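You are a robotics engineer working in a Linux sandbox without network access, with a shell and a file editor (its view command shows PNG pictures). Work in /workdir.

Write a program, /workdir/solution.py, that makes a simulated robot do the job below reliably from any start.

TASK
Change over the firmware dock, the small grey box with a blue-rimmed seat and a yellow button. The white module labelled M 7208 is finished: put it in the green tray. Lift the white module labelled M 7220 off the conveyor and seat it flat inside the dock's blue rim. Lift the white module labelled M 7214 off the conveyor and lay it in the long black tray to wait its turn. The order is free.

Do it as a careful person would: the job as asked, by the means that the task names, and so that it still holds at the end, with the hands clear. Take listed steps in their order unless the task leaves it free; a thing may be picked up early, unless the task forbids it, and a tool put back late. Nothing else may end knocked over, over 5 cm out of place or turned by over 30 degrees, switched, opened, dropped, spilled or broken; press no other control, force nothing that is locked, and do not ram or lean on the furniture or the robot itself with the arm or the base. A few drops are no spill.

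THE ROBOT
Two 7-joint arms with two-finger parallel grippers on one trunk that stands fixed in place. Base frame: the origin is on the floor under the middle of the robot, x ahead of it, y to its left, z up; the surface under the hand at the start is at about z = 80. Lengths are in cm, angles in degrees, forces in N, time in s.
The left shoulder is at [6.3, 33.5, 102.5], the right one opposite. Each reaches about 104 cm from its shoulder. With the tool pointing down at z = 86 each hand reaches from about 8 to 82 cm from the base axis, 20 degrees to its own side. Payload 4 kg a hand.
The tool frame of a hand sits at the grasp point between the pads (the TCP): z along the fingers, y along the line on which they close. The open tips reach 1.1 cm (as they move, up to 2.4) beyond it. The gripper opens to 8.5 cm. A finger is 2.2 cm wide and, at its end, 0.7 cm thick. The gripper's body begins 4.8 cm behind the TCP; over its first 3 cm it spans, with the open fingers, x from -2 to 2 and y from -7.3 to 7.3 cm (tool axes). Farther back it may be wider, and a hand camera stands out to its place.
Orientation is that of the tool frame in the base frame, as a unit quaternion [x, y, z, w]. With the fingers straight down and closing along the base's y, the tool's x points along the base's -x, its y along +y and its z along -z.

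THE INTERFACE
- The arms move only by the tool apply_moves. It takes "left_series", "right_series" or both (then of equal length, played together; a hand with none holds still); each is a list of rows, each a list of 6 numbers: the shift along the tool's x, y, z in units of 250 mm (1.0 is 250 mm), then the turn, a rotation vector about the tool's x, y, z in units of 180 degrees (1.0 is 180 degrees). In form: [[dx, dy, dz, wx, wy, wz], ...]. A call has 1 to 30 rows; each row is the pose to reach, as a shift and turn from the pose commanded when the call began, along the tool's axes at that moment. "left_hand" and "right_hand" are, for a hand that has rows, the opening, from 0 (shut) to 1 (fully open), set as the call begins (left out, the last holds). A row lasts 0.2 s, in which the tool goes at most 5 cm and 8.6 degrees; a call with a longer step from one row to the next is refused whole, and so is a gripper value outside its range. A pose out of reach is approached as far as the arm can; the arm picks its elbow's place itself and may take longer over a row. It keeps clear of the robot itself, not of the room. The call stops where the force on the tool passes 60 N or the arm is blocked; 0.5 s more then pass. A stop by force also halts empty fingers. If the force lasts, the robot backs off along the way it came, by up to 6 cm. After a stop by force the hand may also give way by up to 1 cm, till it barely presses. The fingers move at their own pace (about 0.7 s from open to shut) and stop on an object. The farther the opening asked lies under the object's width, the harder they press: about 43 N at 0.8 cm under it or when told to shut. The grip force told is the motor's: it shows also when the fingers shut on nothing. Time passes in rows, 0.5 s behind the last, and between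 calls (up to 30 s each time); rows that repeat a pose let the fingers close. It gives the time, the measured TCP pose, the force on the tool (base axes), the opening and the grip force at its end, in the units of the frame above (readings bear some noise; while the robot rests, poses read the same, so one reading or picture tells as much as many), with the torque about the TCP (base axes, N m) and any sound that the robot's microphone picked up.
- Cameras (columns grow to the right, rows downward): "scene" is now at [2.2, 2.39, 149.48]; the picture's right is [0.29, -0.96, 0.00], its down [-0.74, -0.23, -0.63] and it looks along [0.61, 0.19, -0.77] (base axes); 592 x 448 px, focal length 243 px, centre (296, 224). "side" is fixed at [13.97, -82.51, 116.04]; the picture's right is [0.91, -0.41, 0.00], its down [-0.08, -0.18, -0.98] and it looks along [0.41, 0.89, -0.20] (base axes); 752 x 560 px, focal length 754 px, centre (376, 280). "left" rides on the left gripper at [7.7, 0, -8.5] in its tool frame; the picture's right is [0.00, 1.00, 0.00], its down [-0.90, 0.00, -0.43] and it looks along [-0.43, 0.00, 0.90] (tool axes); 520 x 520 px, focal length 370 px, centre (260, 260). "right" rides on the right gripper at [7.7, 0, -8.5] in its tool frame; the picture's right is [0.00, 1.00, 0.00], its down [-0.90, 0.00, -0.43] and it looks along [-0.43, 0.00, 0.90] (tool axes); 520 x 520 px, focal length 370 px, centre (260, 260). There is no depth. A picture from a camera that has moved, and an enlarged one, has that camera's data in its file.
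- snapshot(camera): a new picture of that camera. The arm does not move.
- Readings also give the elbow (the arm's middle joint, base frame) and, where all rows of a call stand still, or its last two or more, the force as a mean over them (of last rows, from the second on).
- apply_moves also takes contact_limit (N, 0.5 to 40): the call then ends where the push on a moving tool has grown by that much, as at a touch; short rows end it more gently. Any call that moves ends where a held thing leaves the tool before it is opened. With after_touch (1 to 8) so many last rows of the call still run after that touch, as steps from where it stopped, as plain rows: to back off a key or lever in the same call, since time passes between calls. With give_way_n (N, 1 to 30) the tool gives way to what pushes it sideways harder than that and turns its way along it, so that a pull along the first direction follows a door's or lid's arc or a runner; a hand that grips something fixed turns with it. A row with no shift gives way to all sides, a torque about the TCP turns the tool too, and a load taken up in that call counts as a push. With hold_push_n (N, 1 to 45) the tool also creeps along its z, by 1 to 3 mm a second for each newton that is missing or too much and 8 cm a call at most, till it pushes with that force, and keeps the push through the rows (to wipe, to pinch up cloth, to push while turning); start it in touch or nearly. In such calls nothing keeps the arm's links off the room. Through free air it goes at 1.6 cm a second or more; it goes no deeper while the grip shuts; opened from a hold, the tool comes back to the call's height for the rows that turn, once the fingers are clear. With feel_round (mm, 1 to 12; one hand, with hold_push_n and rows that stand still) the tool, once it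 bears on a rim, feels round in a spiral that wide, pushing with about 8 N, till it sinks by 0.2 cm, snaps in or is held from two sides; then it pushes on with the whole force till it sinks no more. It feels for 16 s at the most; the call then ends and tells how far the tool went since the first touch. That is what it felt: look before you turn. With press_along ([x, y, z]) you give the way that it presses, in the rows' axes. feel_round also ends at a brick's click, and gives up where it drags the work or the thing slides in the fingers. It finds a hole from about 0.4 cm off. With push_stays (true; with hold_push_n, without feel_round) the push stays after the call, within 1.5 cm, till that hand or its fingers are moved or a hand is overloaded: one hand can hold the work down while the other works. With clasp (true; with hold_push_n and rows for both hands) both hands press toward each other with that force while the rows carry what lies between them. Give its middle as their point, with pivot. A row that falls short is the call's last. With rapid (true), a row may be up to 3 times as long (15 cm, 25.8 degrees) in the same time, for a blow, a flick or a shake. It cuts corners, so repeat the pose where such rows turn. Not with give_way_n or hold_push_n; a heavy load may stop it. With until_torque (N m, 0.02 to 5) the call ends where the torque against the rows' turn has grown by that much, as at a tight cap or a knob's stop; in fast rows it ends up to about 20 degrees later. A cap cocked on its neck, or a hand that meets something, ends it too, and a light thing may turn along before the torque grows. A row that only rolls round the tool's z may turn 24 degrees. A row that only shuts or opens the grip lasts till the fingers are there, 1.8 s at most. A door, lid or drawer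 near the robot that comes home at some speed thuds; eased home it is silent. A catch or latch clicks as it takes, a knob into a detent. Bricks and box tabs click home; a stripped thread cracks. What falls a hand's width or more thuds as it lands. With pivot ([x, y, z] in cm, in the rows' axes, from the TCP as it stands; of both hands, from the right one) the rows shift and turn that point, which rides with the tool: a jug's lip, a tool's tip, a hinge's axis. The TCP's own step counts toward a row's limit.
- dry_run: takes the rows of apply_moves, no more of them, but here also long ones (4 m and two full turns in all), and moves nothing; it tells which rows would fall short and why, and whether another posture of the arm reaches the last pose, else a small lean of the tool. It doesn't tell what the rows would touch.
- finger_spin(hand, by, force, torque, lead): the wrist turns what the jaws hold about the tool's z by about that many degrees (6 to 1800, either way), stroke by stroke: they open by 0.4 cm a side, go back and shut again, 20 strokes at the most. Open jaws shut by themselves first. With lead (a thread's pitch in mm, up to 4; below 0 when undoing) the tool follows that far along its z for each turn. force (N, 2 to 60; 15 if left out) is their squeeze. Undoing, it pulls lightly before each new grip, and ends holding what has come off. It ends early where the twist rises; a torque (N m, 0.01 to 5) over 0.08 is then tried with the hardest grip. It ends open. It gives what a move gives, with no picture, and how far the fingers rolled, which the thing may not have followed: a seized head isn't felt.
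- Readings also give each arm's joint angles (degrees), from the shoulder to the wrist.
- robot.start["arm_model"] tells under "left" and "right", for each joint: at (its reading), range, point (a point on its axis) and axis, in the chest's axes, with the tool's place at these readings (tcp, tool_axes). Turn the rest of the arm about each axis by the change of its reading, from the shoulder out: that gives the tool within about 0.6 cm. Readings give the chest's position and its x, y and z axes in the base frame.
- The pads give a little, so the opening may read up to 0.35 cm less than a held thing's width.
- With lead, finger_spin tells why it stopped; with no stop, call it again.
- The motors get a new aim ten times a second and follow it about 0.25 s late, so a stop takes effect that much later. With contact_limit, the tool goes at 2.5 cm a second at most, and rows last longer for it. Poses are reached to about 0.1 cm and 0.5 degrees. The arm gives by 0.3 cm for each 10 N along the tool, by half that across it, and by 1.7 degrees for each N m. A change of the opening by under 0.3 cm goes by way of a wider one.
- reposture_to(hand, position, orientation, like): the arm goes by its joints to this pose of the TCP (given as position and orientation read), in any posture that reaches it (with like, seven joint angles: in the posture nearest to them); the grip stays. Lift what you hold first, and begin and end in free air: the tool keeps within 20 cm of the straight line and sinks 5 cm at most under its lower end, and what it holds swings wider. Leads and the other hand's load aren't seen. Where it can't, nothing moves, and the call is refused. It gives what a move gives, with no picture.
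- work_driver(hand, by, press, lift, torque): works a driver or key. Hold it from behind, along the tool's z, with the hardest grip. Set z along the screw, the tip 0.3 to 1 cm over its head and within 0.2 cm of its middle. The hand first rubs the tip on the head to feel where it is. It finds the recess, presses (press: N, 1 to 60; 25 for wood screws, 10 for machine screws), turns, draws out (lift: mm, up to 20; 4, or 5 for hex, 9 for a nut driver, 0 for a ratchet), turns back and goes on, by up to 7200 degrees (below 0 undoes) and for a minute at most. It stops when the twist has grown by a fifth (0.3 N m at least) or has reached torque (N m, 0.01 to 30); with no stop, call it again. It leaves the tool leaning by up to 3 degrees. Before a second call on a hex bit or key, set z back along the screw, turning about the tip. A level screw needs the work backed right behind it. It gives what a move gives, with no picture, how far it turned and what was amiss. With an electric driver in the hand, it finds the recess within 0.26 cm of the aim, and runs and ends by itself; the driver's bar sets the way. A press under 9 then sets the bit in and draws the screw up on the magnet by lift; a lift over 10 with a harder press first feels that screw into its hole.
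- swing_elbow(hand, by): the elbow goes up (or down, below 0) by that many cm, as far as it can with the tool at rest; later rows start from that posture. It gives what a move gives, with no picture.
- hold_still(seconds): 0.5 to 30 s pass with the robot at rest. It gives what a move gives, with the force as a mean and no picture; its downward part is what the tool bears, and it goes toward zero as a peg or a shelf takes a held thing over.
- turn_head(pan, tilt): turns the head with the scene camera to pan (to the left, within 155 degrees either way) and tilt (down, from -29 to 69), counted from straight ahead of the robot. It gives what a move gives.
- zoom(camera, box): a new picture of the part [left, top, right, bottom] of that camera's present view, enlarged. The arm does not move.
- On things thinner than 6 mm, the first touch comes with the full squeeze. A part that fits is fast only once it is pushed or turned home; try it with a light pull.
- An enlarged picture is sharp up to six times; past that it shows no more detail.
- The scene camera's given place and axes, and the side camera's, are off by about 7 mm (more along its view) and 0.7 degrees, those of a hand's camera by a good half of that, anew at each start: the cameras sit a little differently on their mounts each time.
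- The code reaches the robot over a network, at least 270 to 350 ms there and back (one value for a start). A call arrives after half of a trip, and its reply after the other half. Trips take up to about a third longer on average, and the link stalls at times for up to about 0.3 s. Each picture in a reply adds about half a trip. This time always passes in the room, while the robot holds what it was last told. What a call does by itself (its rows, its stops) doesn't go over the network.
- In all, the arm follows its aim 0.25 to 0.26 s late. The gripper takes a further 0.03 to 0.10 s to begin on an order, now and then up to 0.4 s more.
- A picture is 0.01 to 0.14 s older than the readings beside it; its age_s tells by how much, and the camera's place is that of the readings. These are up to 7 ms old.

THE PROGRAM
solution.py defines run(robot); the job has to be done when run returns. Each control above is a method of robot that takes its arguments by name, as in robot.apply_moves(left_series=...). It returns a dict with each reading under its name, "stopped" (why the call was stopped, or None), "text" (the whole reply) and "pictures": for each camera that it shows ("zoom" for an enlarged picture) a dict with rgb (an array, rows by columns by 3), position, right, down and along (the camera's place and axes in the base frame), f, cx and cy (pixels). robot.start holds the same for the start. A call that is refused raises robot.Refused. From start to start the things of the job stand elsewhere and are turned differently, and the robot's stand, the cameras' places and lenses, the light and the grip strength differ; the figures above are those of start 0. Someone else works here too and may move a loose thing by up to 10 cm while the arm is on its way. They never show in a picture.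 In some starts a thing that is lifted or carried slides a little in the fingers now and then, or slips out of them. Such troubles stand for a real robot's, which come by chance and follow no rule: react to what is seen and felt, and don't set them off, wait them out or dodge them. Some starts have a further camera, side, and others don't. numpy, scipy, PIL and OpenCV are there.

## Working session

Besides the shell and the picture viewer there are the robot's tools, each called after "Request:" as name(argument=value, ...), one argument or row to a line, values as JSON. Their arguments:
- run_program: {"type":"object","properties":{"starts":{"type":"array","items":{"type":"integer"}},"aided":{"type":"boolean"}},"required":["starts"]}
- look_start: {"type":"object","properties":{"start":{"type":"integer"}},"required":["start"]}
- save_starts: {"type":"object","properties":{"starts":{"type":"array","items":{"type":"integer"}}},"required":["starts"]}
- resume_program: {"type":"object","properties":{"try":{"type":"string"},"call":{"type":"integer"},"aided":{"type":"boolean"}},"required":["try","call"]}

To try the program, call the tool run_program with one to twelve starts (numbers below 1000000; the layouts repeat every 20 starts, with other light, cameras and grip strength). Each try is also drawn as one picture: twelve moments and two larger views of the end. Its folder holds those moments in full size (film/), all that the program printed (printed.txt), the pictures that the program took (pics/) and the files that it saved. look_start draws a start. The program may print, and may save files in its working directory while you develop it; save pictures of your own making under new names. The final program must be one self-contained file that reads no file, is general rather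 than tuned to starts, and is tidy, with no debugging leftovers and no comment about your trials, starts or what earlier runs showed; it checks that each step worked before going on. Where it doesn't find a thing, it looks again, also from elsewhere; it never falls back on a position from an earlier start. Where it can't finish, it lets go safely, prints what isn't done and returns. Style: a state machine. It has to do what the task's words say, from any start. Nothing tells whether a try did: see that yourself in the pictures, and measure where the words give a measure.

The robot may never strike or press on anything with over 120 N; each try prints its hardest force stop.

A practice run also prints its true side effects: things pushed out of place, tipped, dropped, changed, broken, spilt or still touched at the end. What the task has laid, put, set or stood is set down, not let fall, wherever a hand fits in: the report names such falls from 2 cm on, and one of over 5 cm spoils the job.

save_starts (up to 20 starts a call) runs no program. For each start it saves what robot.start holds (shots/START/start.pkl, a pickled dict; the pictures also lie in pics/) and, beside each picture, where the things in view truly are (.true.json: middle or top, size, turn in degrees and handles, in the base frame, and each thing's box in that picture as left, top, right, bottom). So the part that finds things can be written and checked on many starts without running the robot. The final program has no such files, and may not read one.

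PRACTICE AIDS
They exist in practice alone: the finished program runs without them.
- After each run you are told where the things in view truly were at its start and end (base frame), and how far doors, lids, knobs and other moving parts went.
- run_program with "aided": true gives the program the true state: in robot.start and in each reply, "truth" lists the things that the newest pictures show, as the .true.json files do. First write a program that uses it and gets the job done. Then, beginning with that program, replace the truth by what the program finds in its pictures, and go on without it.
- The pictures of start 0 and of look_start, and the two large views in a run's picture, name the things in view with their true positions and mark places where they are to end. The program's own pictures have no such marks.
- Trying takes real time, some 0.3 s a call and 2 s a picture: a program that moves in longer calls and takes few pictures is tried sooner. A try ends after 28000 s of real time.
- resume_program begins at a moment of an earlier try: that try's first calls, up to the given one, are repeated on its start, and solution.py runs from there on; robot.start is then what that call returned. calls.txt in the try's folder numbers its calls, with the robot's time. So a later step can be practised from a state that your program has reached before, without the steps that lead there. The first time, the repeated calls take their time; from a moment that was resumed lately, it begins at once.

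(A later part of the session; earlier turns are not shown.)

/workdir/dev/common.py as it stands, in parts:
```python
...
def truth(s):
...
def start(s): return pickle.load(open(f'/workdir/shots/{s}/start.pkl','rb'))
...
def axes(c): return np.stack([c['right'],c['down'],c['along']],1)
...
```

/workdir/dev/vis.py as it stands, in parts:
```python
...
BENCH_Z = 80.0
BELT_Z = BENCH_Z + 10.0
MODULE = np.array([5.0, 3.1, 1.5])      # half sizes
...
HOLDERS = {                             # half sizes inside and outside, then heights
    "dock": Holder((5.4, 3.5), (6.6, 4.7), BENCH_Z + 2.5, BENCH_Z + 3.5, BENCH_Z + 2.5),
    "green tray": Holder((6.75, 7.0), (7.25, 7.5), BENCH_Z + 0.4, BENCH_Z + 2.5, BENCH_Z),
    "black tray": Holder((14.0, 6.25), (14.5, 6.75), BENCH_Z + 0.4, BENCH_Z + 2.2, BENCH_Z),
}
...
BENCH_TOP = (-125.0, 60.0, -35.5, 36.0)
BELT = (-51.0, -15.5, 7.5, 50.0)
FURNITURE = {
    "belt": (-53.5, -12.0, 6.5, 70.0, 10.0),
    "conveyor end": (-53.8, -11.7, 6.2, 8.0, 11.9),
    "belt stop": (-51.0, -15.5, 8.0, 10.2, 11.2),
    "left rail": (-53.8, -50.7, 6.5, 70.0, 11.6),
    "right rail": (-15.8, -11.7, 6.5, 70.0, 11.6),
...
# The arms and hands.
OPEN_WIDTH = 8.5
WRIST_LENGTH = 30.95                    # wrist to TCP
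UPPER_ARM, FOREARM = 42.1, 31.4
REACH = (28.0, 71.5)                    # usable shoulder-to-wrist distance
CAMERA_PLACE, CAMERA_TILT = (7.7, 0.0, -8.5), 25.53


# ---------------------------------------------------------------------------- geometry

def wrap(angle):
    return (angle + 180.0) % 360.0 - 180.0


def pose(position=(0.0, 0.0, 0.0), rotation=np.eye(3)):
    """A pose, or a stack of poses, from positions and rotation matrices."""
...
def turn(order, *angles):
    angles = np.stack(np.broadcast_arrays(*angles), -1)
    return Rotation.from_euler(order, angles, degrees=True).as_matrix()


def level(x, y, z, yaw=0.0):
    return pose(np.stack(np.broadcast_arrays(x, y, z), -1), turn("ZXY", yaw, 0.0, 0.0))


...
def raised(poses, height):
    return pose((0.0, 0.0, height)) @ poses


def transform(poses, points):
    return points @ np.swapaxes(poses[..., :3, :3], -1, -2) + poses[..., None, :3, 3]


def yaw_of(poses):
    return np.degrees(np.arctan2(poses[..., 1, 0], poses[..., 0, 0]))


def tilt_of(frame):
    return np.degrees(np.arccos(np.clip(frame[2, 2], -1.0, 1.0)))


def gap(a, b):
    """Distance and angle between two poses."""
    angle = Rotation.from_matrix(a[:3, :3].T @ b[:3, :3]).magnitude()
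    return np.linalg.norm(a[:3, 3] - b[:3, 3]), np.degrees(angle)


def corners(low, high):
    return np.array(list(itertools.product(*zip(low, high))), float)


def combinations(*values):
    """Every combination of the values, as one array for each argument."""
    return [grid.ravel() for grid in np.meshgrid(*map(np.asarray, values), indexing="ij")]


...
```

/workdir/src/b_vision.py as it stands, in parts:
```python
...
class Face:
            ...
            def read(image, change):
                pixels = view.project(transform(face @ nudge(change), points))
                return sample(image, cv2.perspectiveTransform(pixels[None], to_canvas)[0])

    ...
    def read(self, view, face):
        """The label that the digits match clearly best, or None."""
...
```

```bash
cd /workdir; cat > src/c_plan.py <<'E'


# ---------------------------------------------------------------------------- planning

def attitude(heading, roll, lean):
    """A tool's rotation: heading is the way its camera side faces, and its fingers lean so."""
    return turn("ZXY", heading, roll, np.negative(lean)) @ FINGERS_DOWN


def hover(tools):
    """Where a hand waits, and looks from, before it goes down to these poses."""
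    return raised(tools, LIFT + 0.5) @ pose((0.0, 0.0, -6.0))


def way_down(tools):
    top, near = hover(tools), raised(tools, LIFT)
    return np.stack([top, (top + near) / 2, near, tools], axis=-3)


def vantage(rotation, target, distance, slant):
    """The tool pose whose camera sees the target along (slant, 0, 1) in the tool's axes."""
    return pose(target - rotation @ (np.array(CAMERA_PLACE) + distance * np.array([slant, 0.0, 1.0])),
                rotation)


def tip_depth(width):
    """How far the finger tips reach beyond the TCP."""
    return np.interp(width, (0.0, 4.0, 6.2, OPEN_WIDTH), (2.4, 2.25, 1.85, 1.05))


def finger_points(width, side):
    tip, face = tip_depth(width), width / 2
    parts = (lattice((-1.1, face, tip - 1.4), (1.1, face + 0.7, tip), 0.8),
             lattice((-1.1, face, -3.0), (1.1, face + 1.35, tip - 1.6), 1.4),
             lattice((-1.8, face, -4.8), (1.8, face + 2.4, -3.2), 2.0))
    return np.concatenate(parts) * (1.0, side, 1.0)


def hand_points(width):
    return np.concatenate([finger_points(width, -1.0), finger_points(width, 1.0)]
                          + [lattice(*part) for part in HAND_BODY])


def module_points(above=0.0):
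    """Points round a module, from that far above its underside to its top."""
    points = lattice(-MODULE + (0.0, 0.0, above), MODULE, 1.3)
    return points[np.any(abs(points[:, :2]) > MODULE[:2] - 0.1, axis=1) | (points[:, 2] < above - 1.4)]


def wrist_of(side, tools):
    """The wrist's place, counted from the shoulder."""
    return tools[..., :3, 3] - WRIST_LENGTH * tools[..., :3, 2] - SHOULDERS[side]


def joints_of(side, tools):
    """The seven joint angles for these tool poses, with the elbow straight up."""
    wrist = wrist_of(side, tools)
    distance = np.linalg.norm(wrist, axis=-1)

    def corner(near, far):
        cosine = (near ** 2 + distance ** 2 - far ** 2) / (2.0 * near * distance)
        return np.degrees(np.arccos(np.clip(cosine, -1.0, 1.0)))

    azimuth = np.degrees(np.arctan2(wrist[..., 1], wrist[..., 0]))
    shoulder = np.degrees(np.arccos(wrist[..., 2] / distance)) - corner(UPPER_ARM, FOREARM)
    elbow = corner(UPPER_ARM, FOREARM) + corner(FOREARM, UPPER_ARM)
    hand = np.swapaxes(turn("ZYX", azimuth, shoulder + elbow, 0.0), -1, -2) @ tools[..., :3, :3]
    swivel, bend, twist = np.degrees([np.arctan2(hand[..., 1, 2], hand[..., 0, 2]),
                                      np.arccos(np.clip(hand[..., 2, 2], -1.0, 1.0)),
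                                      np.arctan2(-hand[..., 2, 1], hand[..., 2, 0])])
    mirror = np.sign(SHOULDERS[side][1])
    return np.stack([-mirror * azimuth, shoulder, 0.0 * elbow, elbow, mirror * swivel, bend,
                     mirror * twist], axis=-1)


def excess(value, easy, scale):
    return (np.maximum(value - easy, 0.0) / scale) ** 2


def strain(side, tools):
    """How awkward these tool poses are for the arm; infinite where it cannot take them."""
    wrist = wrist_of(side, tools)
    distance = np.linalg.norm(wrist, axis=-1)
    base, _, _, _, swivel, bend, twist = np.moveaxis(joints_of(side, tools), -1, 0)
    before_trunk = (base > 20.0) & (wrist[..., 0] < 14.0)
    cost = (excess(distance, 66.0, 5.0) + excess(-distance, -38.0, 6.0) + excess(base, 45.0, 25.0)
            + excess(abs(swivel), 70.0, 50.0) + excess(abs(twist), 110.0, 40.0)
            + excess(bend, 100.0, 12.0) + excess(-bend, -25.0, 15.0))
    able = ((REACH[0] < distance) & (distance < REACH[1]) & (bend < 115.0) & (abs(twist) < 165.0)
            & (np.hypot(wrist[..., 0], wrist[..., 1]) > 15.0) & ~before_trunk)
    return np.where(able, cost, np.inf)


def within_reach(side, tool):
    """The pose, moved level toward the shoulder or away from it till the arm can take it."""
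    wrist = wrist_of(side, tool)
    radius = np.hypot(*wrist[:2])
    least, most = np.sqrt(np.maximum(np.add(REACH, (3.0, -0.3)) ** 2 - wrist[2] ** 2, 18.0 ** 2))
    return pose(np.r_[wrist[:2] * (np.clip(radius, least, most) / radius - 1.0), 0.0]) @ tool


def sweep(side, start, end, laps=0, arc=False):
    """Poses from start to end: on a straight line, or with the wrist circling the shoulder.

    The heading takes the short way round, and then as many more full turns as laps tells."""
    ends = np.stack([start, end])
    angles = Rotation.from_matrix(ends[:, :3, :3] @ FINGERS_DOWN).as_euler("ZXY", degrees=True)
    change = wrap(angles[1] - angles[0]) + (360.0 * laps, 0.0, 0.0)
    count = int(max(gap(start, end)[0] / 3.0, np.linalg.norm(change) / 6.0)) + 1
    share = np.arange(1, count + 1)[:, None] / count
    rotations = turn("ZXY", *(angles[0] + share * change).T) @ FINGERS_DOWN
    positions = start[:3, 3] + share * (end - start)[:3, 3]
    if arc:
        wrists = np.log(wrist_of(side, ends)[:, :2] @ (1.0, 1.0j))
        wrists = np.exp(wrists[0] + share[:, 0] * (wrists[1] - wrists[0]))
        positions[:, :2] = (np.column_stack([wrists.real, wrists.imag]) + SHOULDERS[side][:2]
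                            + WRIST_LENGTH * rotations[:, :2, 2])
    return pose(positions, rotations)


def grasp_options(module):
    """Ways to grasp a module: tool poses, the module's pose in the shut hand, and costs.

    The pads take its long sides. They square up a module that is met a little askew."""
    heading, lean, shift, height, skew, roll = combinations(
        (0, 180), (-15, 0, 15, 25, 35, 45, 52, 58), (-1.2, 0.0, 1.2), (0.9, 1.45),
        (0, -5, 5, -10, 10, -15, 15), (0, -8, 8, -14, 14))
    along = (shift - lean / 35.0) * np.cos(np.radians(heading))
    pinch = level(along, 0.0, height + 0.6 - MODULE[2])
    lowest = tip_depth(2 * MODULE[1]) * np.cos(np.radians(lean)) + 1.1 * abs(np.sin(np.radians(lean)))
    hand = level(0.0, 0.0, lowest - 0.6) @ pose(rotation=attitude(heading, 0.0, lean))
    tools = module @ pinch @ pose(rotation=turn("ZXY", skew, roll, 0.0)) @ hand
    costs = ((lean / 50.0) ** 2 + 0.6 * (lean < 0) + 0.2 * abs(shift) + 0.5 * height
             + abs(skew) / 8.0 + abs(roll) / 3.0)
    return tools, np.linalg.inv(pinch @ hand), costs


def cheapest(costs, extra_costs, batch):
    """The index with the least cost + extra cost, and that sum; or None if none is finite.

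    The extra costs are dear to work out, so they are asked for in batches, cheapest first."""
    order = np.argsort(costs)
    best, least = None, np.inf
    for first in range(0, len(order), batch):
        indices = order[first:first + batch]
        indices = indices[costs[indices] < least - 0.3]
        if not len(indices):
            break
        totals = costs[indices] + extra_costs(indices, least)
        if totals.min() < least:
            best, least = indices[np.argmin(totals)], totals.min()
    return best, least


Plan = namedtuple("Plan", "label goal side pick grip cost")


class Station:
    """What is known of the bench and the things on it, and the plans that follow from it."""

    def __init__(self):
        self.holders = {}               # name: pose
        self.modules = {}               # label: pose, of those that no hand holds

    def furniture(self):
        """The fixed things, as a frame and two corners in it."""
        return [(self.holders["dock"], (x0, y0, BENCH_Z), (x1, y1, BENCH_Z + height))
                for x0, x1, y0, y1, height in FURNITURE.values()]

    def obstacles(self, without=None):
        x0, x1, y0, y1 = BENCH_TOP
        boxes = [(self.holders["dock"], (x0, y0, 0.0), (x1, y1, BENCH_Z))] + self.furniture()
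        for name, frame in self.holders.items():
            (inner_x, inner_y), (x, y), floor, rim, _ = HOLDERS[name]
            boxes += [(frame, (x0, y0, 0.0), (x1, y1, top)) for x0, x1, y0, y1, top in (
                (-x, x, -y, y, floor), (-x, -inner_x, -y, y, rim), (inner_x, x, -y, y, rim),
                (-x, x, -y, -inner_y, rim), (-x, x, inner_y, y, rim))]
        return boxes + [(module, -MODULE, MODULE) for label, module in self.modules.items()
                        if label != without]

    def clearances(self, poses, points, without=None):
        """For each row of poses, how near the points come to each obstacle, up to 3 cm."""
        cloud = transform(poses, points).reshape(len(poses), -1, 3).astype(np.float32)
        bounds = corners(cloud.min(axis=(0, 1)), cloud.max(axis=(0, 1)))
        boxes = self.obstacles(without)
        result = np.full((len(poses), len(boxes)), 3.0)
        for column, (frame, low, high) in enumerate(boxes):
            inverse = np.linalg.inv(frame @ pose(np.add(low, high) / 2)).astype(np.float32)
            half = (np.subtract(high, low) / 2).astype(np.float32)
            span = transform(inverse, bounds)
            if np.all(np.maximum(span.min(axis=0), -span.max(axis=0)) < half + 3.0):
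                x, y, z = np.moveaxis(abs(transform(inverse, cloud)) - half, -1, 0)
                outside = np.sqrt(sum(np.maximum(axis, 0.0) ** 2 for axis in (x, y, z)))
                inside = np.minimum(np.maximum(np.maximum(x, y), z), 0.0)
                result[:, column] = np.minimum((outside + inside).min(axis=1), 3.0)
        return result

    def crowding(self, poses, points, without=None):
        clearances = self.clearances(poses, points, without)
        return np.where(clearances.min(axis=1) > 0.2, excess(-clearances, -1.2, 1.1).sum(axis=1), np.inf)

    def on_belt(self, point):
        x, y, _ = transform(np.linalg.inv(self.holders["dock"]), point[None])[0]
        return BELT[0] < x < BELT[1] and BELT[2] < y < BELT[3]

    def floor_under(self, point):
        """The height of the surface that a module would lie on at this place."""
        if self.on_belt(point) and point[2] > BELT_Z - 3.0:
            return BELT_Z
        for name, frame in self.holders.items():
            if np.all(abs(transform(np.linalg.inv(frame), point[None])[0, :2]) < HOLDERS[name].inner):
                return HOLDERS[name].floor
        return BENCH_Z

    def margin(self, name, modules):
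        """How far inside a holder's walls these modules' corners are."""
        points = transform(np.linalg.inv(self.holders[name]) @ modules, corners(-MODULE, MODULE))
        return np.min(HOLDERS[name].inner - abs(points[..., :2]), axis=(-1, -2))

    def rests_in(self, goal, module):
        """Whether the module lies flat on the floor of that holder, or of the bench."""
        floor = BENCH_Z if goal == "bench" else HOLDERS[goal].floor
        if abs(module[2, 3] - MODULE[2] - floor) > 0.55 or tilt_of(module) > 6.0:
            return False
        if goal == "dock" and abs(wrap(yaw_of(module) - yaw_of(self.holders[goal]))) > 10.0:
            return False
        return goal == "bench" or self.margin(goal, module) > -0.6

    def spots(self, goal):
        """Poses in which a module may be set down there, with costs."""
        dock = self.holders["dock"]
        if goal == "dock":
            return dock @ level([0.0], 0.0, HOLDERS[goal].floor + MODULE[2]), np.zeros(1)
        if goal == "bench":
            x, y, yaw = combinations(np.arange(-60, 20, 4.0), np.arange(-25, 1, 4.0), np.arange(0, 360, 30))
            spots = dock @ level(x, y, BENCH_Z + MODULE[2], yaw)
            free = np.all([self.holders[name] is None or np.any(
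                abs(transform(np.linalg.inv(self.holders[name]), spots[:, :3, 3])[:, :2])
                > np.add(HOLDERS[name].outer, 6.0), axis=1) for name in self.holders], axis=0)
            return spots[free], np.hypot(*(spots[free, :2, 3] - BENCH_MIDDLE).T) / 12.0
        holder = HOLDERS[goal]
        x, y, yaw = combinations(np.linspace(-1, 1, 7) * (holder.inner[0] - 4.5),
                                 (-1.8, 0.0, 1.8), np.arange(0, 360, 10))
        spots = self.holders[goal] @ level(x, y, holder.floor + MODULE[2], yaw)
        margin = self.margin(goal, spots)
        costs = (excess(-margin, -2.5, 1.2) + 0.3 * abs(np.sin(np.radians(2 * yaw)))
                 + 0.05 * np.hypot(x, y))
        return spots[margin > 0.8], costs[margin > 0.8]

    def placement(self, side, grip, goal, label, near=None):
        """The best tool pose for setting down a module held with this grip, and its cost."""
        spots, costs = self.spots(goal)
        tools = spots @ np.linalg.inv(grip)
        ways = way_down(tools)
        costs = costs + strain(side, ways[:, [0, 2, 3]]).max(axis=1)
        if near is not None:
            costs += detour(near, tools)
        hand = np.concatenate([hand_points(2 * MODULE[1]), finger_points(RELEASE_WIDTH, -1.0),
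                               finger_points(RELEASE_WIDTH, 1.0), transform(grip, module_points(1.2))])
        best, cost = cheapest(costs, lambda indices, _: self.crowding(ways[indices], hand, label), 12)
        return (None if best is None else tools[best]), cost

    def plan(self, label, goal, tools_now, barred):
        """The best way to take a module to the goal with one grasp; None if there is none."""
        module = self.modules[label]
        picks, grips, grasp_costs = grasp_options(module)
        ways = way_down(picks)
        body = module_points(1.2)
        room = min(0.2, self.clearances(module[None], body, label).min() - 0.1)
        plans = []
        for side, tool in tools_now.items():
            costs = grasp_costs + strain(side, ways[:, [0, 2, 3]]).max(axis=1) + detour(tool, ways[:, 0])
            for other_side, pick in barred:
                costs[(other_side == side) & (detour(pick, picks) < 0.25)] = np.inf
            placements = {}

            def extra_costs(indices, least):
                extra = self.crowding(ways[indices], hand_points(OPEN_WIDTH))
                extra += self.crowding(picks[indices], hand_points(2 * MODULE[1]), label)
                lifted = self.clearances(ways[indices] @ grips[indices, None], body, label)
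                extra[lifted.min(axis=1) < room] = np.inf
                for row in np.flatnonzero(costs[indices] + extra < least):
                    grip = grips[indices[row]]
                    if grip.tobytes() not in placements:
                        placements[grip.tobytes()] = self.placement(side, grip, goal, label)[1]
                    extra[row] += placements[grip.tobytes()]
                return extra

            best, cost = cheapest(costs, extra_costs, 12)
            if best is not None:
                plans.append(Plan(label, goal, side, picks[best], grips[best], cost))
        return min(plans, key=lambda plan: plan.cost, default=None)

    def routes(self, side, start, end, points):
        """Paths on which the points, which ride with the tool, keep clear; the easiest first."""
        wanted = np.minimum(self.clearances(np.stack([start, end]), points).min(axis=0) - 0.3, 2.0)
        found = []
        for climb in (0.0, 3.0, 6.0, 10.0, 15.0, 22.0):
            height = min(start[2, 3], end[2, 3]) + climb
            first, last = (within_reach(side, raised(tool, height - tool[2, 3])) if tool[2, 3] < height
                           else tool for tool in (start, end))
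            for laps, arc in itertools.product((0, -1, 1), (False, True)):
                path = np.concatenate([sweep(side, start, first), sweep(side, first, last, laps, arc),
                                       sweep(side, last, end)])
                jumps = np.sum(abs(np.diff(joints_of(side, path), axis=0)) > 60.0)
                cost = np.minimum(strain(side, path), 15.0).mean() + 10.0 * jumps + 0.1 * len(path) + arc
                found.append((cost, path))
        found.sort(key=lambda entry: entry[0])
        return (path for _, path in found if np.all(self.clearances(path[None], points) > wanted))


def detour(tool, tools):
    """The cost of going from one tool pose to others: it rises quickly, then levels off."""
    turned = np.linalg.norm(tools[..., :3, :3] - tool[:3, :3], axis=(-1, -2))
    return 0.7 * np.tanh(np.linalg.norm(tools[..., :3, 3] - tool[:3, 3], axis=-1) / 25.0 + turned)
E
python - <<'E'
s=open('/workdir/src/a_head.py').read()
s=s.replace('''OPEN_WIDTH = 8.5
''','''SHOULDERS = {"left": np.array([6.3, 33.5, 102.5]), "right": np.array([6.3, -33.5, 102.5])}
FINGERS_DOWN = np.diag([1.0, -1.0, -1.0])
OPEN_WIDTH, RELEASE_WIDTH, SQUEEZE_WIDTH = 8.5, 7.7, 5.0
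LIFT = 3.5                              # the straight way up from a grasp, and down to one
''')
s=s.replace('''REACH = (28.0, 71.5) ''','''REACH = (29.0, 72.0) ''')
s=s.replace('''CAMERA_PLACE, CAMERA_TILT = (7.7, 0.0, -8.5), 25.53
''','''CAMERA_PLACE, CAMERA_TILT = (7.7, 0.0, -8.5), 25.53
HAND_BODY = (                           # boxes in the tool's frame, and the spacing of their points
    ((-2.0, -7.4, -9.5), (2.0, 7.4, -4.8), 2.5),        # knuckles
    ((-5.4, -1.6, -11.8), (-3.5, 1.6, -8.1), 3.8),      # plug
    ((-3.5, -3.5, -15.0), (3.5, 3.5, -7.5), 3.8),       # body
    ((6.0, -1.8, -11.2), (10.8, 1.8, -7.7), 3.8),       # hand camera
    ((4.0, -4.6, -16.0), (10.9, 4.6, -13.3), 4.7),      # wrist camera
    ((-4.4, -4.4, -35.0), (4.4, 4.4, -15.0), 5.0),      # wrist
)
''')
s=s.replace('''BELT = (-51.0''','''BENCH_MIDDLE = (40.0, -5.0)             # in the base frame: where both hands work at ease
BELT = (-51.0''')
s=s.replace('''    angles = np.stack(np.broadcast_arrays(*angles), -1)
    return Rotation.from_euler(order, angles, degrees=True).as_matrix()''','''    angles = np.stack(np.broadcast_arrays(*angles), -1)
    rotations = Rotation.from_euler(order, angles.reshape(-1, 3), degrees=True).as_matrix()
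    return rotations.reshape(angles.shape + (3,))''')
s=s.replace('''def combinations(*values):''','''def lattice(low, high, spacing):
    """Points that fill a box, its faces included."""
    return np.column_stack(combinations(*(np.linspace(a, b, int(np.ceil((b - a) / spacing)) + 1)
                                          for a, b in zip(low, high))))


def combinations(*values):''')
open('/workdir/src/a_head.py','w').write(s)
E
cat > dev/t_plan.py <<'E'
import sys,time; sys.path.insert(0,'dev')
import common as C
from vis import *
np.set_printoptions(precision=1,suppress=True,linewidth=200)
def station(s):
    st=Station(); belt=[]
    for o in C.truth(s):
        n=o['name']; c=o.get('top') or o['centre']
        if n=='firmware dock seat': st.holders['dock']=level(c[0],c[1],0,o['yaw'])
        if n=='green pass tray': st.holders['green tray']=level(c[0],c[1],0,o['yaw'])
        if n=='black parts tray': st.holders['black tray']=level(c[0],c[1],0,o['yaw'])
        if n=='radio module':
            if c[2]<86: st.modules['7208']=level(*c,o['yaw'])
            else: belt.append(level(*c,o['yaw']))
    return st,belt
def ang(T):
    a=Rotation.from_matrix(T[:3,:3]@FINGERS_DOWN).as_euler('ZXY',degrees=True); return np.array([a[0],a[1],-a[2]])
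PARK={s:pose((22,m*62,112),attitude(m*61,0,0)) for s,m in(('left',1),('right',-1))}
if __name__=='__main__':
  print(joints_of('left',pose([34.74,14.41,120.56],attitude(180,0,0))),joints_of('right',pose([35.99,-10.94,117.74],attitude(180,0,0))),joints_of('left',PARK['left']),len(hand_points(8.5)),len(module_points(1.2)))
  for s in map(int,sys.argv[1:]) if sys.argv[1:] else range(20):
    st,belt=station(s); st.modules['a'],st.modules['b']=belt
    for label,goal in (('7208','green tray'),('a','dock'),('b','dock'),('a','black tray'),('b','black tray')):
        t=time.time(); p=st.plan(label,goal,PARK,[]); t=time.time()-t
        m=st.modules[label]
        if p is None:
            q=st.plan(label,'bench',PARK,[])
            print(s,label,goal,m[:2,3],round(float(yaw_of(m))),'NONE',round(t,1),'bench:',q and (q.side,round(q.cost,1),ang(q.pick)))
        else:
            pl,c=st.placement(p.side,p.grip,goal,label)
            print(s,label,goal,m[:2,3],round(float(yaw_of(m))),p.side,'cost %.1f'%p.cost,'pick',ang(p.pick),'skew %.0f'%wrap(yaw_of(p.pick@p.grip)-yaw_of(m)),'d %.0f'%np.linalg.norm(wrist_of(p.side,p.pick)),joints_of(p.side,p.pick)[4:],'place %.1f'%c,pl[:3,3],'d %.0f'%np.linalg.norm(wrist_of(p.side,pl)),joints_of(p.side,pl)[4:],'%.1fs'%t)
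        if label=='7208': del st.modules[label]
E
cat src/a_head.py src/b_vision.py src/c_plan.py > dev/vis.py; time python dev/t_plan.py
```

```text
[ 33.9   5.    0.   72.    0.  103.  146.1] [ 37.2   8.5   0.   73.2  -0.   98.3 142.8] [-61.2   1.6   0.   91.4  -0.   87.    0.2] 293 106
0 7208 green tray [ 55.  -25.5] -90 right cost 4.3 pick [90.  0. 25.] skew 0 d 50 [-31.1  54.4 116.8] place 1.6 [28.7 40.7 84. ] d 65 [-0.6 41.1  1.3] 3.1s
0 a dock [89.9 -3. ] -4 left cost 4.7 pick [-4.  0. 52.] skew 0 d 68 [ 43.2  31.5 -56.1] place 1.9 [ 55. -24.  86.] d 59 [-75.   42.4 112.3] 0.8s
0 b dock [74.5 18. ] -11 left cost 4.1 pick [-11.   0.  25.] skew 0 d 59 [ 1.4 41.  -3.1] place 2.1 [ 55.  -24.8  86.1] d 67 [-21.7  57.   56.5] 0.7s
0 a black tray [89.9 -3. ] -4 left cost 4.2 pick [-4.  0. 52.] skew 0 d 68 [ 43.2  31.5 -56.1] place 1.4 [ 40.1 -11.1  83.9] d 65 [-41.6  92.1 134.3] 2.2s
0 b black tray [74.5 18. ] -11 left cost 1.9 pick [-11.   0.  15.] skew 0 d 65 [ 0.6 61.1 -2.3] place 0.3 [ 42.3 -11.3  83.9] d 62 [-13.8  70.5 125.3] 1.3s
1 7208 green tray [ 55.  -25.5] -90 right cost 2.6 pick [-90.   0.  -0.] skew 0 d 51 [  0.   51.1 -99.3] place 0.3 [39.1 11.2 83.7] d 57 [ -0.   55.5 -68.7] 0.8s
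1 a dock [71.1  3. ] 98 right cost 6.0 pick [93.  0. 45.] skew -5 d 69 [-46.5  74.6  93.8] place 2.4 [ 55.  -24.2  86. ] d 58 [  37.1   81.1 -138.8] 2.9s
1 b dock [91.  20.8] -157 right cost 12.4 pick [23. 14. 58.] skew 0 d 72 [  3.8  20.9 -20.8] place 2.7 [ 55.  -28.4  85.9] d 53 [-52.9  77.4 145.3] 1.2s
1 a black tray [71.1  3. ] 98 left cost 2.4 pick [-82.   0.  35.] skew 0 d 65 [-36.9  64.6  85.2] place 0.5 [ 34.  -15.2  83.4] d 64 [-29.   82.9 132.3] 1.8s
1 b black tray [91.  20.8] -157 left cost 3.5 pick [23.  0. 45.] skew 0 d 67 [ 42.1  45.6 -65.3] place 0.8 [ 32.3 -15.   83.9] d 65 [-35.3  89.7 135.1] 0.9s
2 7208 green tray [ 60.  -20.5] -90 left cost 3.6 pick [-90.   0.  25.] skew 0 d 68 [-22.9  60.5  62.2] place 0.6 [42.3 47.7 84. ] d 40 [  37.1   43.6 -129.6] 4.2s
2 a dock [96.1 14.6] 139 NONE 1.0 bench: ('left', np.float64(4.0), array([-41.,   0.,  58.]))
2 b dock [75.3  3.9] 75 right cost 4.8 pick [75.  0. 35.] skew 0 d 69 [-32.8  64.1  68.7] place 2.1 [ 60.  -19.5  86.1] d 63 [  29.9   82.5 -130.1] 1.3s
2 a black tray [96.1 14.6] 139 left cost 4.0 pick [-41.   0.  58.] skew 0 d 69 [-60.7  39.2  78.5] place 0.9 [53.3 14.7 83.2] d 55 [  53.    77.4 -145.2] 0.7s
2 b black tray [75.3  3.9] 75 right cost 2.8 pick [75.  0. 45.] skew 0 d 66 [-48.1  56.6  84.1] place 0.4 [55.2 17.8 83.9] d 52 [-86.7  25.5 114.7] 1.2s
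3 7208 green tray [ 60.  -40.5] -90 right cost 3.2 pick [-90.   0.  25.] skew 0 d 55 [  29.    59.9 -113.5] place 0.6 [34.4 30.2 84. ] d 65 [-27.5  59.4  82.9] 2.8s
3 a dock [76.6 -0.5] -156 right cost 3.8 pick [24.  0. 25.] skew 0 d 67 [ 0.7 52.6 -1.7] place 2.0 [ 60.  -41.2  86.1] d 59 [-24.9  69.2 122.5] 2.3s
3 b dock [92.8 -0.3] 135 NONE 0.9 bench: ('left', np.float64(3.9), array([-45.,   0.,  58.]))
3 a black tray [76.6 -0.5] -156 left cost 2.5 pick [24.  0. 45.] skew 0 d 67 [ 48.   60.  -86.2] place 0.4 [ 37.1 -32.1  83.4] d 55 [-76.1  30.6 108.6] 0.7s
3 b black tray [92.8 -0.3] 135 left cost 4.1 pick [-45.  -0.  52.] skew 0 d 70 [-43.7  38.   58.6] place 0.7 [ 37.4 -33.9  83.9] d 55 [-91.7  34.1 124. ] 0.4s
4 7208 green tray [ 55.  -25.5] -90 right cost 2.9 pick [90.  0. 15.] skew 0 d 51 [-19.4  51.  103.1] place 0.4 [31.9 20.9 83.9] d 60 [-17.3  60.7  97.5] 1.8s
4 a dock [86.5 -1. ] -167 right cost 4.6 pick [13.  0. 45.] skew 0 d 65 [ 20.1  26.  -27. ] place 2.3 [ 55.  -26.8  86. ] d 51 [-47.3  66.7 137. ] 1.9s
4 b dock [79.9 10.8] 154 right cost 7.8 pick [-16.   0.  58.] skew 10 d 71 [ 60.4  61.3 -87.7] place 2.7 [ 55.  -27.2  85.9] d 53 [-53.8  76.5 145.4] 3.1s
4 a black tray [86.5 -1. ] -167 right cost 3.3 pick [13.  0. 35.] skew 0 d 69 [  9.5  45.2 -16.4] place 0.8 [38.8 -7.5 83.4] d 38 [-59.7  41.6 140.2] 1.8s
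4 b black tray [79.9 10.8] 154 left cost 1.6 pick [-26.   0.  25.] skew 0 d 66 [-5.8 51.5 13.4] place 0.1 [38.3 -4.6 83.4] d 41 [-50.2  24.7  94.3] 1.4s
5 7208 green tray [ 55.  -25.5] -90 right cost 4.0 pick [90.  0. 35.] skew 0 d 51 [-40.3  59.9 128.1] place 1.0 [28.8 36.9 84. ] d 69 [-37.1  69.3  92.1] 3.2s
5 a dock [82.2 20. ] -74 left cost 5.6 pick [-69.   0.  45.] skew 5 d 69 [-46.2  71.8  88.4] place 1.9 [ 55.  -24.2  86. ] d 61 [-59.6  41.3  95.9] 0.4s
5 b dock [81.3  3.2] -143 right cost 4.2 pick [37.  0. 35.] skew 0 d 67 [-11.8  42.7  20.3] place 2.1 [ 55.  -26.5  86.1] d 51 [-40.3  59.9 128.1] 1.3s
5 a black tray [82.2 20. ] -74 left cost 4.0 pick [-69.   0.  45.] skew 5 d 69 [-46.2  71.8  88.4] place 0.3 [ 43.1 -10.8  83.9] d 47 [-72.3  45.2 132.2] 0.3s
5 b black tray [81.3  3.2] -143 right cost 2.7 pick [37.  0. 35.] skew 0 d 67 [-12.   42.   20.6] place 0.8 [ 43.4 -10.   83.4] d 37 [-66.4  37.9 137.7] 0.9s
6 7208 green tray [ 55.  -25.5] -90 right cost 3.2 pick [90.  0. 25.] skew 0 d 50 [-31.1  54.4 116.8] place 0.6 [27.7 19.9 84. ] d 52 [-35.6  41.9  92.8] 2.3s
6 a dock [80.2 -4.5] -7 right cost 4.8 pick [-7.  0. 35.] skew 0 d 67 [ 26.6  48.6 -49. ] place 2.2 [ 55.  -25.7  86.1] d 56 [  32.3   71.8 -133.8] 1.0s
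6 b dock [82.9  6.2] 152 right cost 7.7 pick [-18.   0.  58.] skew 10 d 70 [ 60.9  59.1 -87.7] place 2.7 [ 55.  -27.2  85.9] d 53 [-53.8  76.5 145.4] 2.5s
6 a black tray [80.2 -4.5] -7 left cost 3.6 pick [-7.  0. 35.] skew 0 d 68 [ 19.9  47.2 -35.5] place 0.6 [34.4 -9.2 84. ] d 60 [-28.   78.9 138. ] 1.1s
6 b black tray [82.9  6.2] 152 left cost 2.4 pick [-28.   0.  35.] skew 0 d 65 [-10.3  37.1  17.2] place 0.7 [34.4 -9.2 83.4] d 60 [-28.1  78.4 138.3] 1.1s
7 7208 green tray [ 55.  -25.5] -90 right cost 3.4 pick [90.  0. 15.] skew 0 d 51 [-19.4  51.  103.1] place 1.0 [31.7 32.6 83.9] d 64 [-6.5 52.2 23.6] 2.6s
7 a dock [69.7 -1.6] -78 left cost 4.1 pick [-78.   0.  35.] skew 0 d 64 [-36.7  58.1  78.8] place 1.9 [ 55.  -24.5  86.1] d 64 [-38.   45.9  73.3] 1.2s
7 b dock [82.7  5.9] 173 right cost 5.1 pick [-7.  0. 52.] skew 0 d 67 [ 55.5  44.4 -79.5] place 2.5 [ 55. -27.  86.] d 52 [-51.1  71.9 141.9] 2.2s
7 a black tray [69.7 -1.6] -78 left cost 2.3 pick [-78.   0.  35.] skew 0 d 64 [-36.7  58.1  78.8] place 0.1 [50.   3.2 84. ] d 44 [-62.8  36.5 120.3] 0.7s
7 b black tray [82.7  5.9] 173 left cost 1.9 pick [-7.  0. 35.] skew 0 d 65 [ 15.2  38.8 -25.7] place 0.2 [50.   3.2 83.4] d 44 [-63.8  36.1 121.5] 1.1s
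8 7208 green tray [ 60.  -25.5] -90 left cost 4.5 pick [-90.   0.  35.] skew 0 d 68 [-34.8  53.6  69.9] place 1.5 [36.9 51.1 84. ] d 45 [  28.5   63.1 -151.6] 4.9s
8 a dock [80.3  8.6] -94 right cost 7.2 pick [76.  0. 58.] skew -10 d 70 [-61.9  59.4  90.4] place 2.4 [ 60.  -27.2  85.9] d 57 [-53.9  79.6 138.9] 0.6s
8 b dock [85.6 20.9] -16 left cost 4.9 pick [-16.   0.  35.] skew 0 d 64 [-8.9 35.8 14.7] place 2.1 [ 60.  -24.5  86.1] d 68 [-34.8  53.6  69.9] 0.5s
8 a black tray [80.3  8.6] -94 right cost 7.1 pick [76.  0. 52.] skew -10 d 71 [-52.1  61.9  80.4] place 2.2 [36.6 -3.2 83.9] d 58 [-30.7  90.3 152.1] 1.6s
8 b black tray [85.6 20.9] -16 left cost 3.4 pick [-16.   0.  35.] skew 0 d 65 [-8.4 37.7 13.9] place 0.7 [48.  -2.1 84. ] d 44 [  66.5   32.7 -117.2] 0.4s
9 7208 green tray [ 55.  -25.5] -90 right cost 2.9 pick [90.  0. 15.] skew 0 d 51 [-19.4  51.  103.1] place 0.5 [40.3 21.  83.9] d 61 [-15.8  52.8  65.8] 1.9s
9 a dock [87.3 -2.9] 79 right cost 8.3 pick [64.  0. 52.] skew -15 d 71 [-50.9  59.5  76.7] place 2.5 [ 55. -24.  86.] d 59 [  40.4   86.8 -141.2] 0.3s
9 b dock [80.9 16.1] -124 right cost 5.1 pick [56.  0. 52.] skew 0 d 67 [-48.7  32.6  64.1] place 2.5 [ 55. -27.  86.] d 52 [-51.1  71.9 141.9] 1.2s
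9 a black tray [87.3 -2.9] 79 right cost 7.3 pick [64. -0. 58.] skew -15 d 69 [-62.   56.7  89.1] place 1.7 [ 36.6 -14.8  83.8] d 44 [-45.5  72.6 161.5] 0.5s
9 b black tray [80.9 16.1] -124 right cost 4.0 pick [56.  0. 52.] skew 0 d 67 [-49.5  32.2  65. ] place 1.6 [ 35.9 -13.7  83.3] d 43 [-46.2  66.  159.6] 1.9s
10 7208 green tray [ 55.  -25.5] -90 right cost 4.2 pick [90.  0. 35.] skew 0 d 51 [-40.3  59.9 128.1] place 1.2 [30.7 45.1 84. ] d 65 [-17.1  31.4  27.5] 2.7s
10 a dock [77.1 15.9] 100 right cost 11.0 pick [85. -8. 52.] skew -15 d 71 [-51.9  59.7  88.2] place 2.5 [ 55. -24.  86.] d 59 [  40.4   86.8 -141.2] 2.1s
10 b dock [91.9  9.9] -44 left cost 4.7 pick [-44.   0.  52.] skew 0 d 68 [-51.1  39.8  70.3] place 1.9 [ 55. -24.  86.] d 59 [-75.   42.4 112.3] 0.4s
10 a black tray [77.1 15.9] 100 left cost 4.1 pick [-80.   0.  35.] skew 0 d 69 [-35.5  77.2  87.7] place 1.2 [52.3 11.3 83.4] d 37 [  99.2   22.4 -135.3] 1.1s
10 b black tray [91.9  9.9] -44 left cost 4.8 pick [-44.   0.  52.] skew 0 d 68 [-51.7  39.4  71.1] place 2.2 [49.9 10.3 83.3] d 62 [  36.1   91.8 -144. ] 1.1s
11 7208 green tray [ 55.  -25.5] -90 right cost 3.5 pick [90.  0. 25.] skew 0 d 50 [-31.1  54.4 116.8] place 0.9 [33.2 36.8 84. ] d 67 [-22.7  53.5  58.5] 2.4s
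11 a dock [70.9  1.7] -114 right cost 3.7 pick [66.  0. 25.] skew 0 d 66 [-20.3  59.7  52.8] place 1.9 [ 55.  -26.2  86.1] d 50 [-31.1  54.4 116.8] 1.2s
11 b dock [83.7  2.8] 38 right cost 4.6 pick [38.  0. 45.] skew 0 d 64 [-28.1  27.   38. ] place 2.4 [ 55.  -24.2  86. ] d 58 [  37.1   81.1 -138.8] 1.0s
11 a black tray [70.9  1.7] -114 right cost 2.2 pick [66.  0. 25.] skew 0 d 66 [-20.4  59.   53.1] place 0.5 [43.2 -0.1 83.4] d 43 [  45.8   31.2 -100.4] 1.2s
11 b black tray [83.7  2.8] 38 right cost 3.2 pick [38.  0. 35.] skew 0 d 69 [-12.8  47.2  22.4] place 0.9 [46.1 -0.4 83.4] d 42 [  69.4   33.3 -124.7] 1.5s
12 7208 green tray [ 60.  -40.5] -90 right cost 3.3 pick [-90.   0.  15.] skew 0 d 55 [  18.    56.7 -101.7] place 0.9 [38.6 28.7 83.9] d 63 [ 0.2 49.1 -0.8] 2.4s
12 a dock [ 80.4 -13.9] 65 right cost 4.4 pick [65.  0. 35.] skew 0 d 68 [-34.2  65.1  73.8] place 2.0 [ 60.  -39.5  86.1] d 56 [  38.2   64.9 -123.4] 0.6s
12 b dock [86.5 -0.8] 25 right cost 4.4 pick [25.  0. 45.] skew 0 d 65 [-6.8 23.7  8.9] place 2.2 [ 60.  -39.2  86. ] d 56 [  45.7   71.2 -131.3] 0.8s
12 a black tray [ 80.4 -13.9] 65 right cost 2.8 pick [65.  0. 35.] skew 0 d 68 [-34.4  64.5  74.3] place 0.7 [ 46.7 -12.6  83.4] d 38 [  70.2   35.7 -136. ] 0.5s
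12 b black tray [86.5 -0.8] 25 right cost 3.2 pick [25.  0. 35.] skew 0 d 69 [-3.  43.9  5.2] place 0.7 [ 48.7 -12.9  83.4] d 39 [  70.2   35.2 -133.2] 1.0s
13 7208 green tray [ 55.  -25.5] -90 right cost 3.7 pick [90.  0. 25.] skew 0 d 50 [-31.1  54.4 116.8] place 1.0 [34.7 36.  84. ] d 63 [-11.4  39.2  24.5] 2.3s
13 a dock [83.3 10.7] -59 left cost 4.2 pick [-59.   0.  45.] skew 0 d 66 [-47.1  53.5  79.5] place 1.9 [ 55.  -24.2  86. ] d 61 [-59.6  41.3  95.9] 0.4s
13 b dock [81.3 -1.5] 177 right cost 4.2 pick [-3.  0. 35.] skew 0 d 67 [ 24.8  48.8 -45.2] place 2.1 [ 55.  -26.5  86.1] d 51 [-40.3  59.9 128.1] 1.9s
13 a black tray [83.3 10.7] -59 left cost 3.5 pick [-59.   0.  35.] skew 0 d 70 [-31.3  62.3  63.5] place 1.0 [53.9  0.6 83.4] d 43 [  81.2   21.3 -113.8] 1.0s
13 b black tray [81.3 -1.5] 177 right cost 2.5 pick [-3.  0. 35.] skew 0 d 67 [ 25.1  48.2 -45.7] place 0.6 [51.2  2.4 83.4] d 53 [  47.3   50.9 -116.5] 1.1s
14 7208 green tray [ 50.  -30.5] -90 right cost 3.1 pick [90.  0. 15.] skew 0 d 46 [-20.2  48.1 111.1] place 0.6 [29.1 25.  83.9] d 64 [-16.1  68.1 101.9] 1.8s
14 a dock [69.2 -9.7] 177 right cost 7.6 pick [-3. -8. 25.] skew 0 d 59 [ 25.9  51.1 -45.9] place 2.0 [ 50.  -32.4  86.1] d 47 [-30.2  54.  125.8] 3.9s
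14 b dock [74.7  2.1] 103 right cost 8.0 pick [88.  0. 52.] skew -15 d 69 [-54.1  73.3  95.4] place 2.7 [ 50. -29.  86.] d 52 [  42.2   78.4 -147.3] 2.2s
14 a black tray [69.2 -9.7] 177 left cost 6.1 pick [-3. -8. 25.] skew 0 d 64 [ 11.   48.7 -42.7] place 0.6 [41.9  4.8 84. ] d 40 [  48.3   31.2 -107.6] 1.6s
14 b black tray [74.7  2.1] 103 left cost 3.1 pick [-77.   0.  35.] skew 0 d 67 [-35.2  64.7  77.6] place 1.1 [38.5  4.3 83.4] d 54 [-26.   73.  146.9] 1.3s
15 7208 green tray [ 55.  -25.5] -90 left cost 3.9 pick [-90.   0.  25.] skew 0 d 67 [-21.7  57.   56.5] place 1.1 [32.6 48.3 84. ] d 36 [  30.4   45.9 -145.3] 3.8s
15 a dock [74.2 18.7] -131 right cost 4.6 pick [49.  0. 45.] skew 0 d 64 [-25.6  26.1  34.5] place 2.3 [ 55.  -26.8  86. ] d 51 [-47.3  66.7 137. ] 2.8s
15 b dock [88.7  0.5] -67 left cost 6.6 pick [-57.   0.  52.] skew 10 d 70 [-49.8  49.8  71.5] place 1.9 [ 55. -24.  86.] d 59 [-75.   42.4 112.3] 0.3s
15 a black tray [74.2 18.7] -131 left cost 3.1 pick [49.  0. 15.] skew 0 d 69 [ 14.2  78.1 -70. ] place 0.4 [52.1 10.2 83.4] d 45 [-2.2 24.6  5.5] 2.8s
15 b black tray [88.7  0.5] -67 left cost 6.3 pick [-62.   0.  58.] skew 5 d 70 [-60.6  53.1  84.1] place 2.2 [54.4  6.9 83.2] d 61 [  50.9   83.7 -138.5] 0.8s
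16 7208 green tray [ 55.  -30.5] -90 right cost 3.6 pick [90.  0. 15.] skew 0 d 51 [-18.8  52.8 108.3] place 1.1 [34.5 34.3 83.9] d 66 [ 1.9 55.2 -7. ] 2.0s
16 a dock [77.3 -4.3] 114 right cost 11.8 pick [-51.  14.  25.] skew 15 d 70 [ 25.   68.2 -92.4] place 1.9 [ 55.  -31.2  86.1] d 51 [-29.3  57.4 120.6] 2.0s
16 b dock [85.   9.1] -52 left cost 4.1 pick [-52.   0.  45.] skew 0 d 66 [-45.3  46.2  71.8] place 1.9 [ 55.  -29.2  86. ] d 64 [-54.7  41.6  86.7] 0.4s
16 a black tray [77.3 -4.3] 114 left cost 2.3 pick [-66.   0.  35.] skew 0 d 69 [-30.3  57.5  59.7] place 0.1 [45.5 -8.8 83.4] d 52 [-50.1  47.1 115. ] 0.6s
16 b black tray [85.   9.1] -52 left cost 2.4 pick [-52.   0.  45.] skew 0 d 66 [-45.8  45.7  72.4] place 0.3 [45.6 -8.6 83.4] d 51 [-62.7  52.2 130.3] 0.6s
17 7208 green tray [ 55.  -25.5] -90 right cost 4.2 pick [90.  0. 25.] skew 0 d 50 [-31.1  54.4 116.8] place 1.6 [36.4 37.9 84. ] d 66 [ 14.   45.6 -31.9] 2.8s
17 a dock [85.4 -4.1] 1 left cost 4.6 pick [ 1.  0. 52.] skew 0 d 66 [ 53.9  35.5 -72.7] place 1.9 [ 55. -24.  86.] d 59 [-75.   42.4 112.3] 0.8s
17 b dock [71.9 19.6] 120 NONE 3.0 bench: ('left', np.float64(2.9), array([-60.,   0.,  15.]))
17 a black tray [85.4 -4.1] 1 right cost 3.1 pick [ 1.  0. 35.] skew 0 d 69 [ 18.7  48.6 -33.3] place 0.5 [50.4  1.6 83.4] d 43 [  79.5   24.  -117.1] 1.5s
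17 b black tray [71.9 19.6] 120 left cost 1.8 pick [-60.   0.  15.] skew 0 d 65 [-13.   68.   57.9] place 0.0 [48.   0.7 83.9] d 50 [ 20.4  41.3 -77.8] 0.2s
18 7208 green tray [ 50.  -30.5] -90 right cost 4.4 pick [90.  0. 25.] skew 0 d 46 [-30.8  53.2 124.9] place 1.7 [21.6 41.7 84. ] d 65 [-11.5  42.5  25.5] 3.6s
18 a dock [70.6 -5.8] 172 right cost 3.7 pick [-8.  0. 25.] skew 0 d 62 [ 19.7  50.9 -48.4] place 2.0 [ 50.  -31.2  86.1] d 46 [-30.8  53.2 124.9] 2.8s
18 b dock [72.9 14.1] 12 left cost 4.0 pick [12.  0. 25.] skew 0 d 60 [ 19.4  47.5 -46.2] place 2.0 [ 50.  -28.6  86.1] d 67 [-20.5  53.6  51.4] 1.0s
18 a black tray [70.6 -5.8] 172 right cost 1.8 pick [-8.  0. 15.] skew 0 d 66 [  9.4  65.7 -38.3] place 0.2 [33.1 -7.7 83.4] d 37 [-28.7  32.2 105.9] 0.7s
18 b black tray [72.9 14.1] 12 left cost 1.9 pick [12.  0. 15.] skew 0 d 65 [  8.7  64.5 -34.8] place 0.1 [32.8 -6.9 83.9] d 42 [-14.6  24.8  36.8] 0.9s
19 7208 green tray [ 50.  -30.5] -90 right cost 3.6 pick [90.  0. 15.] skew 0 d 46 [-20.2  48.1 111.1] place 1.2 [22.  21.3 83.9] d 51 [-14.1  36.   44. ] 2.8s
19 a dock [80.2  4.4] 141 right cost 8.5 pick [-24.   0.  52.] skew 15 d 71 [ 52.7  66.8 -84.1] place 2.8 [ 50. -32.  86.] d 49 [-46.9  72.9 147.8] 2.4s
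19 b dock [66.6 -7.6] 52 right cost 3.4 pick [52.  0. 15.] skew 0 d 62 [-9.4 59.1 36.7] place 1.9 [ 50.  -30.1  86. ] d 47 [  18.8   51.  -117.3] 1.4s
19 a black tray [80.2  4.4] 141 left cost 2.1 pick [-39.   0.  25.] skew 0 d 68 [-10.7  56.6  25.5] place 0.1 [42.4  8.7 83.4] d 38 [-52.8  28.8 112.2] 1.0s
19 b black tray [66.6 -7.6] 52 right cost 1.4 pick [52.  0. 15.] skew 0 d 62 [-9.5 58.3 36.9] place 0.1 [42.6  6.4 83.4] d 50 [-19.9  38.8  70.2] 0.6s
real	2m41.517s
user	2m40.602s
sys	0m0.592s
```

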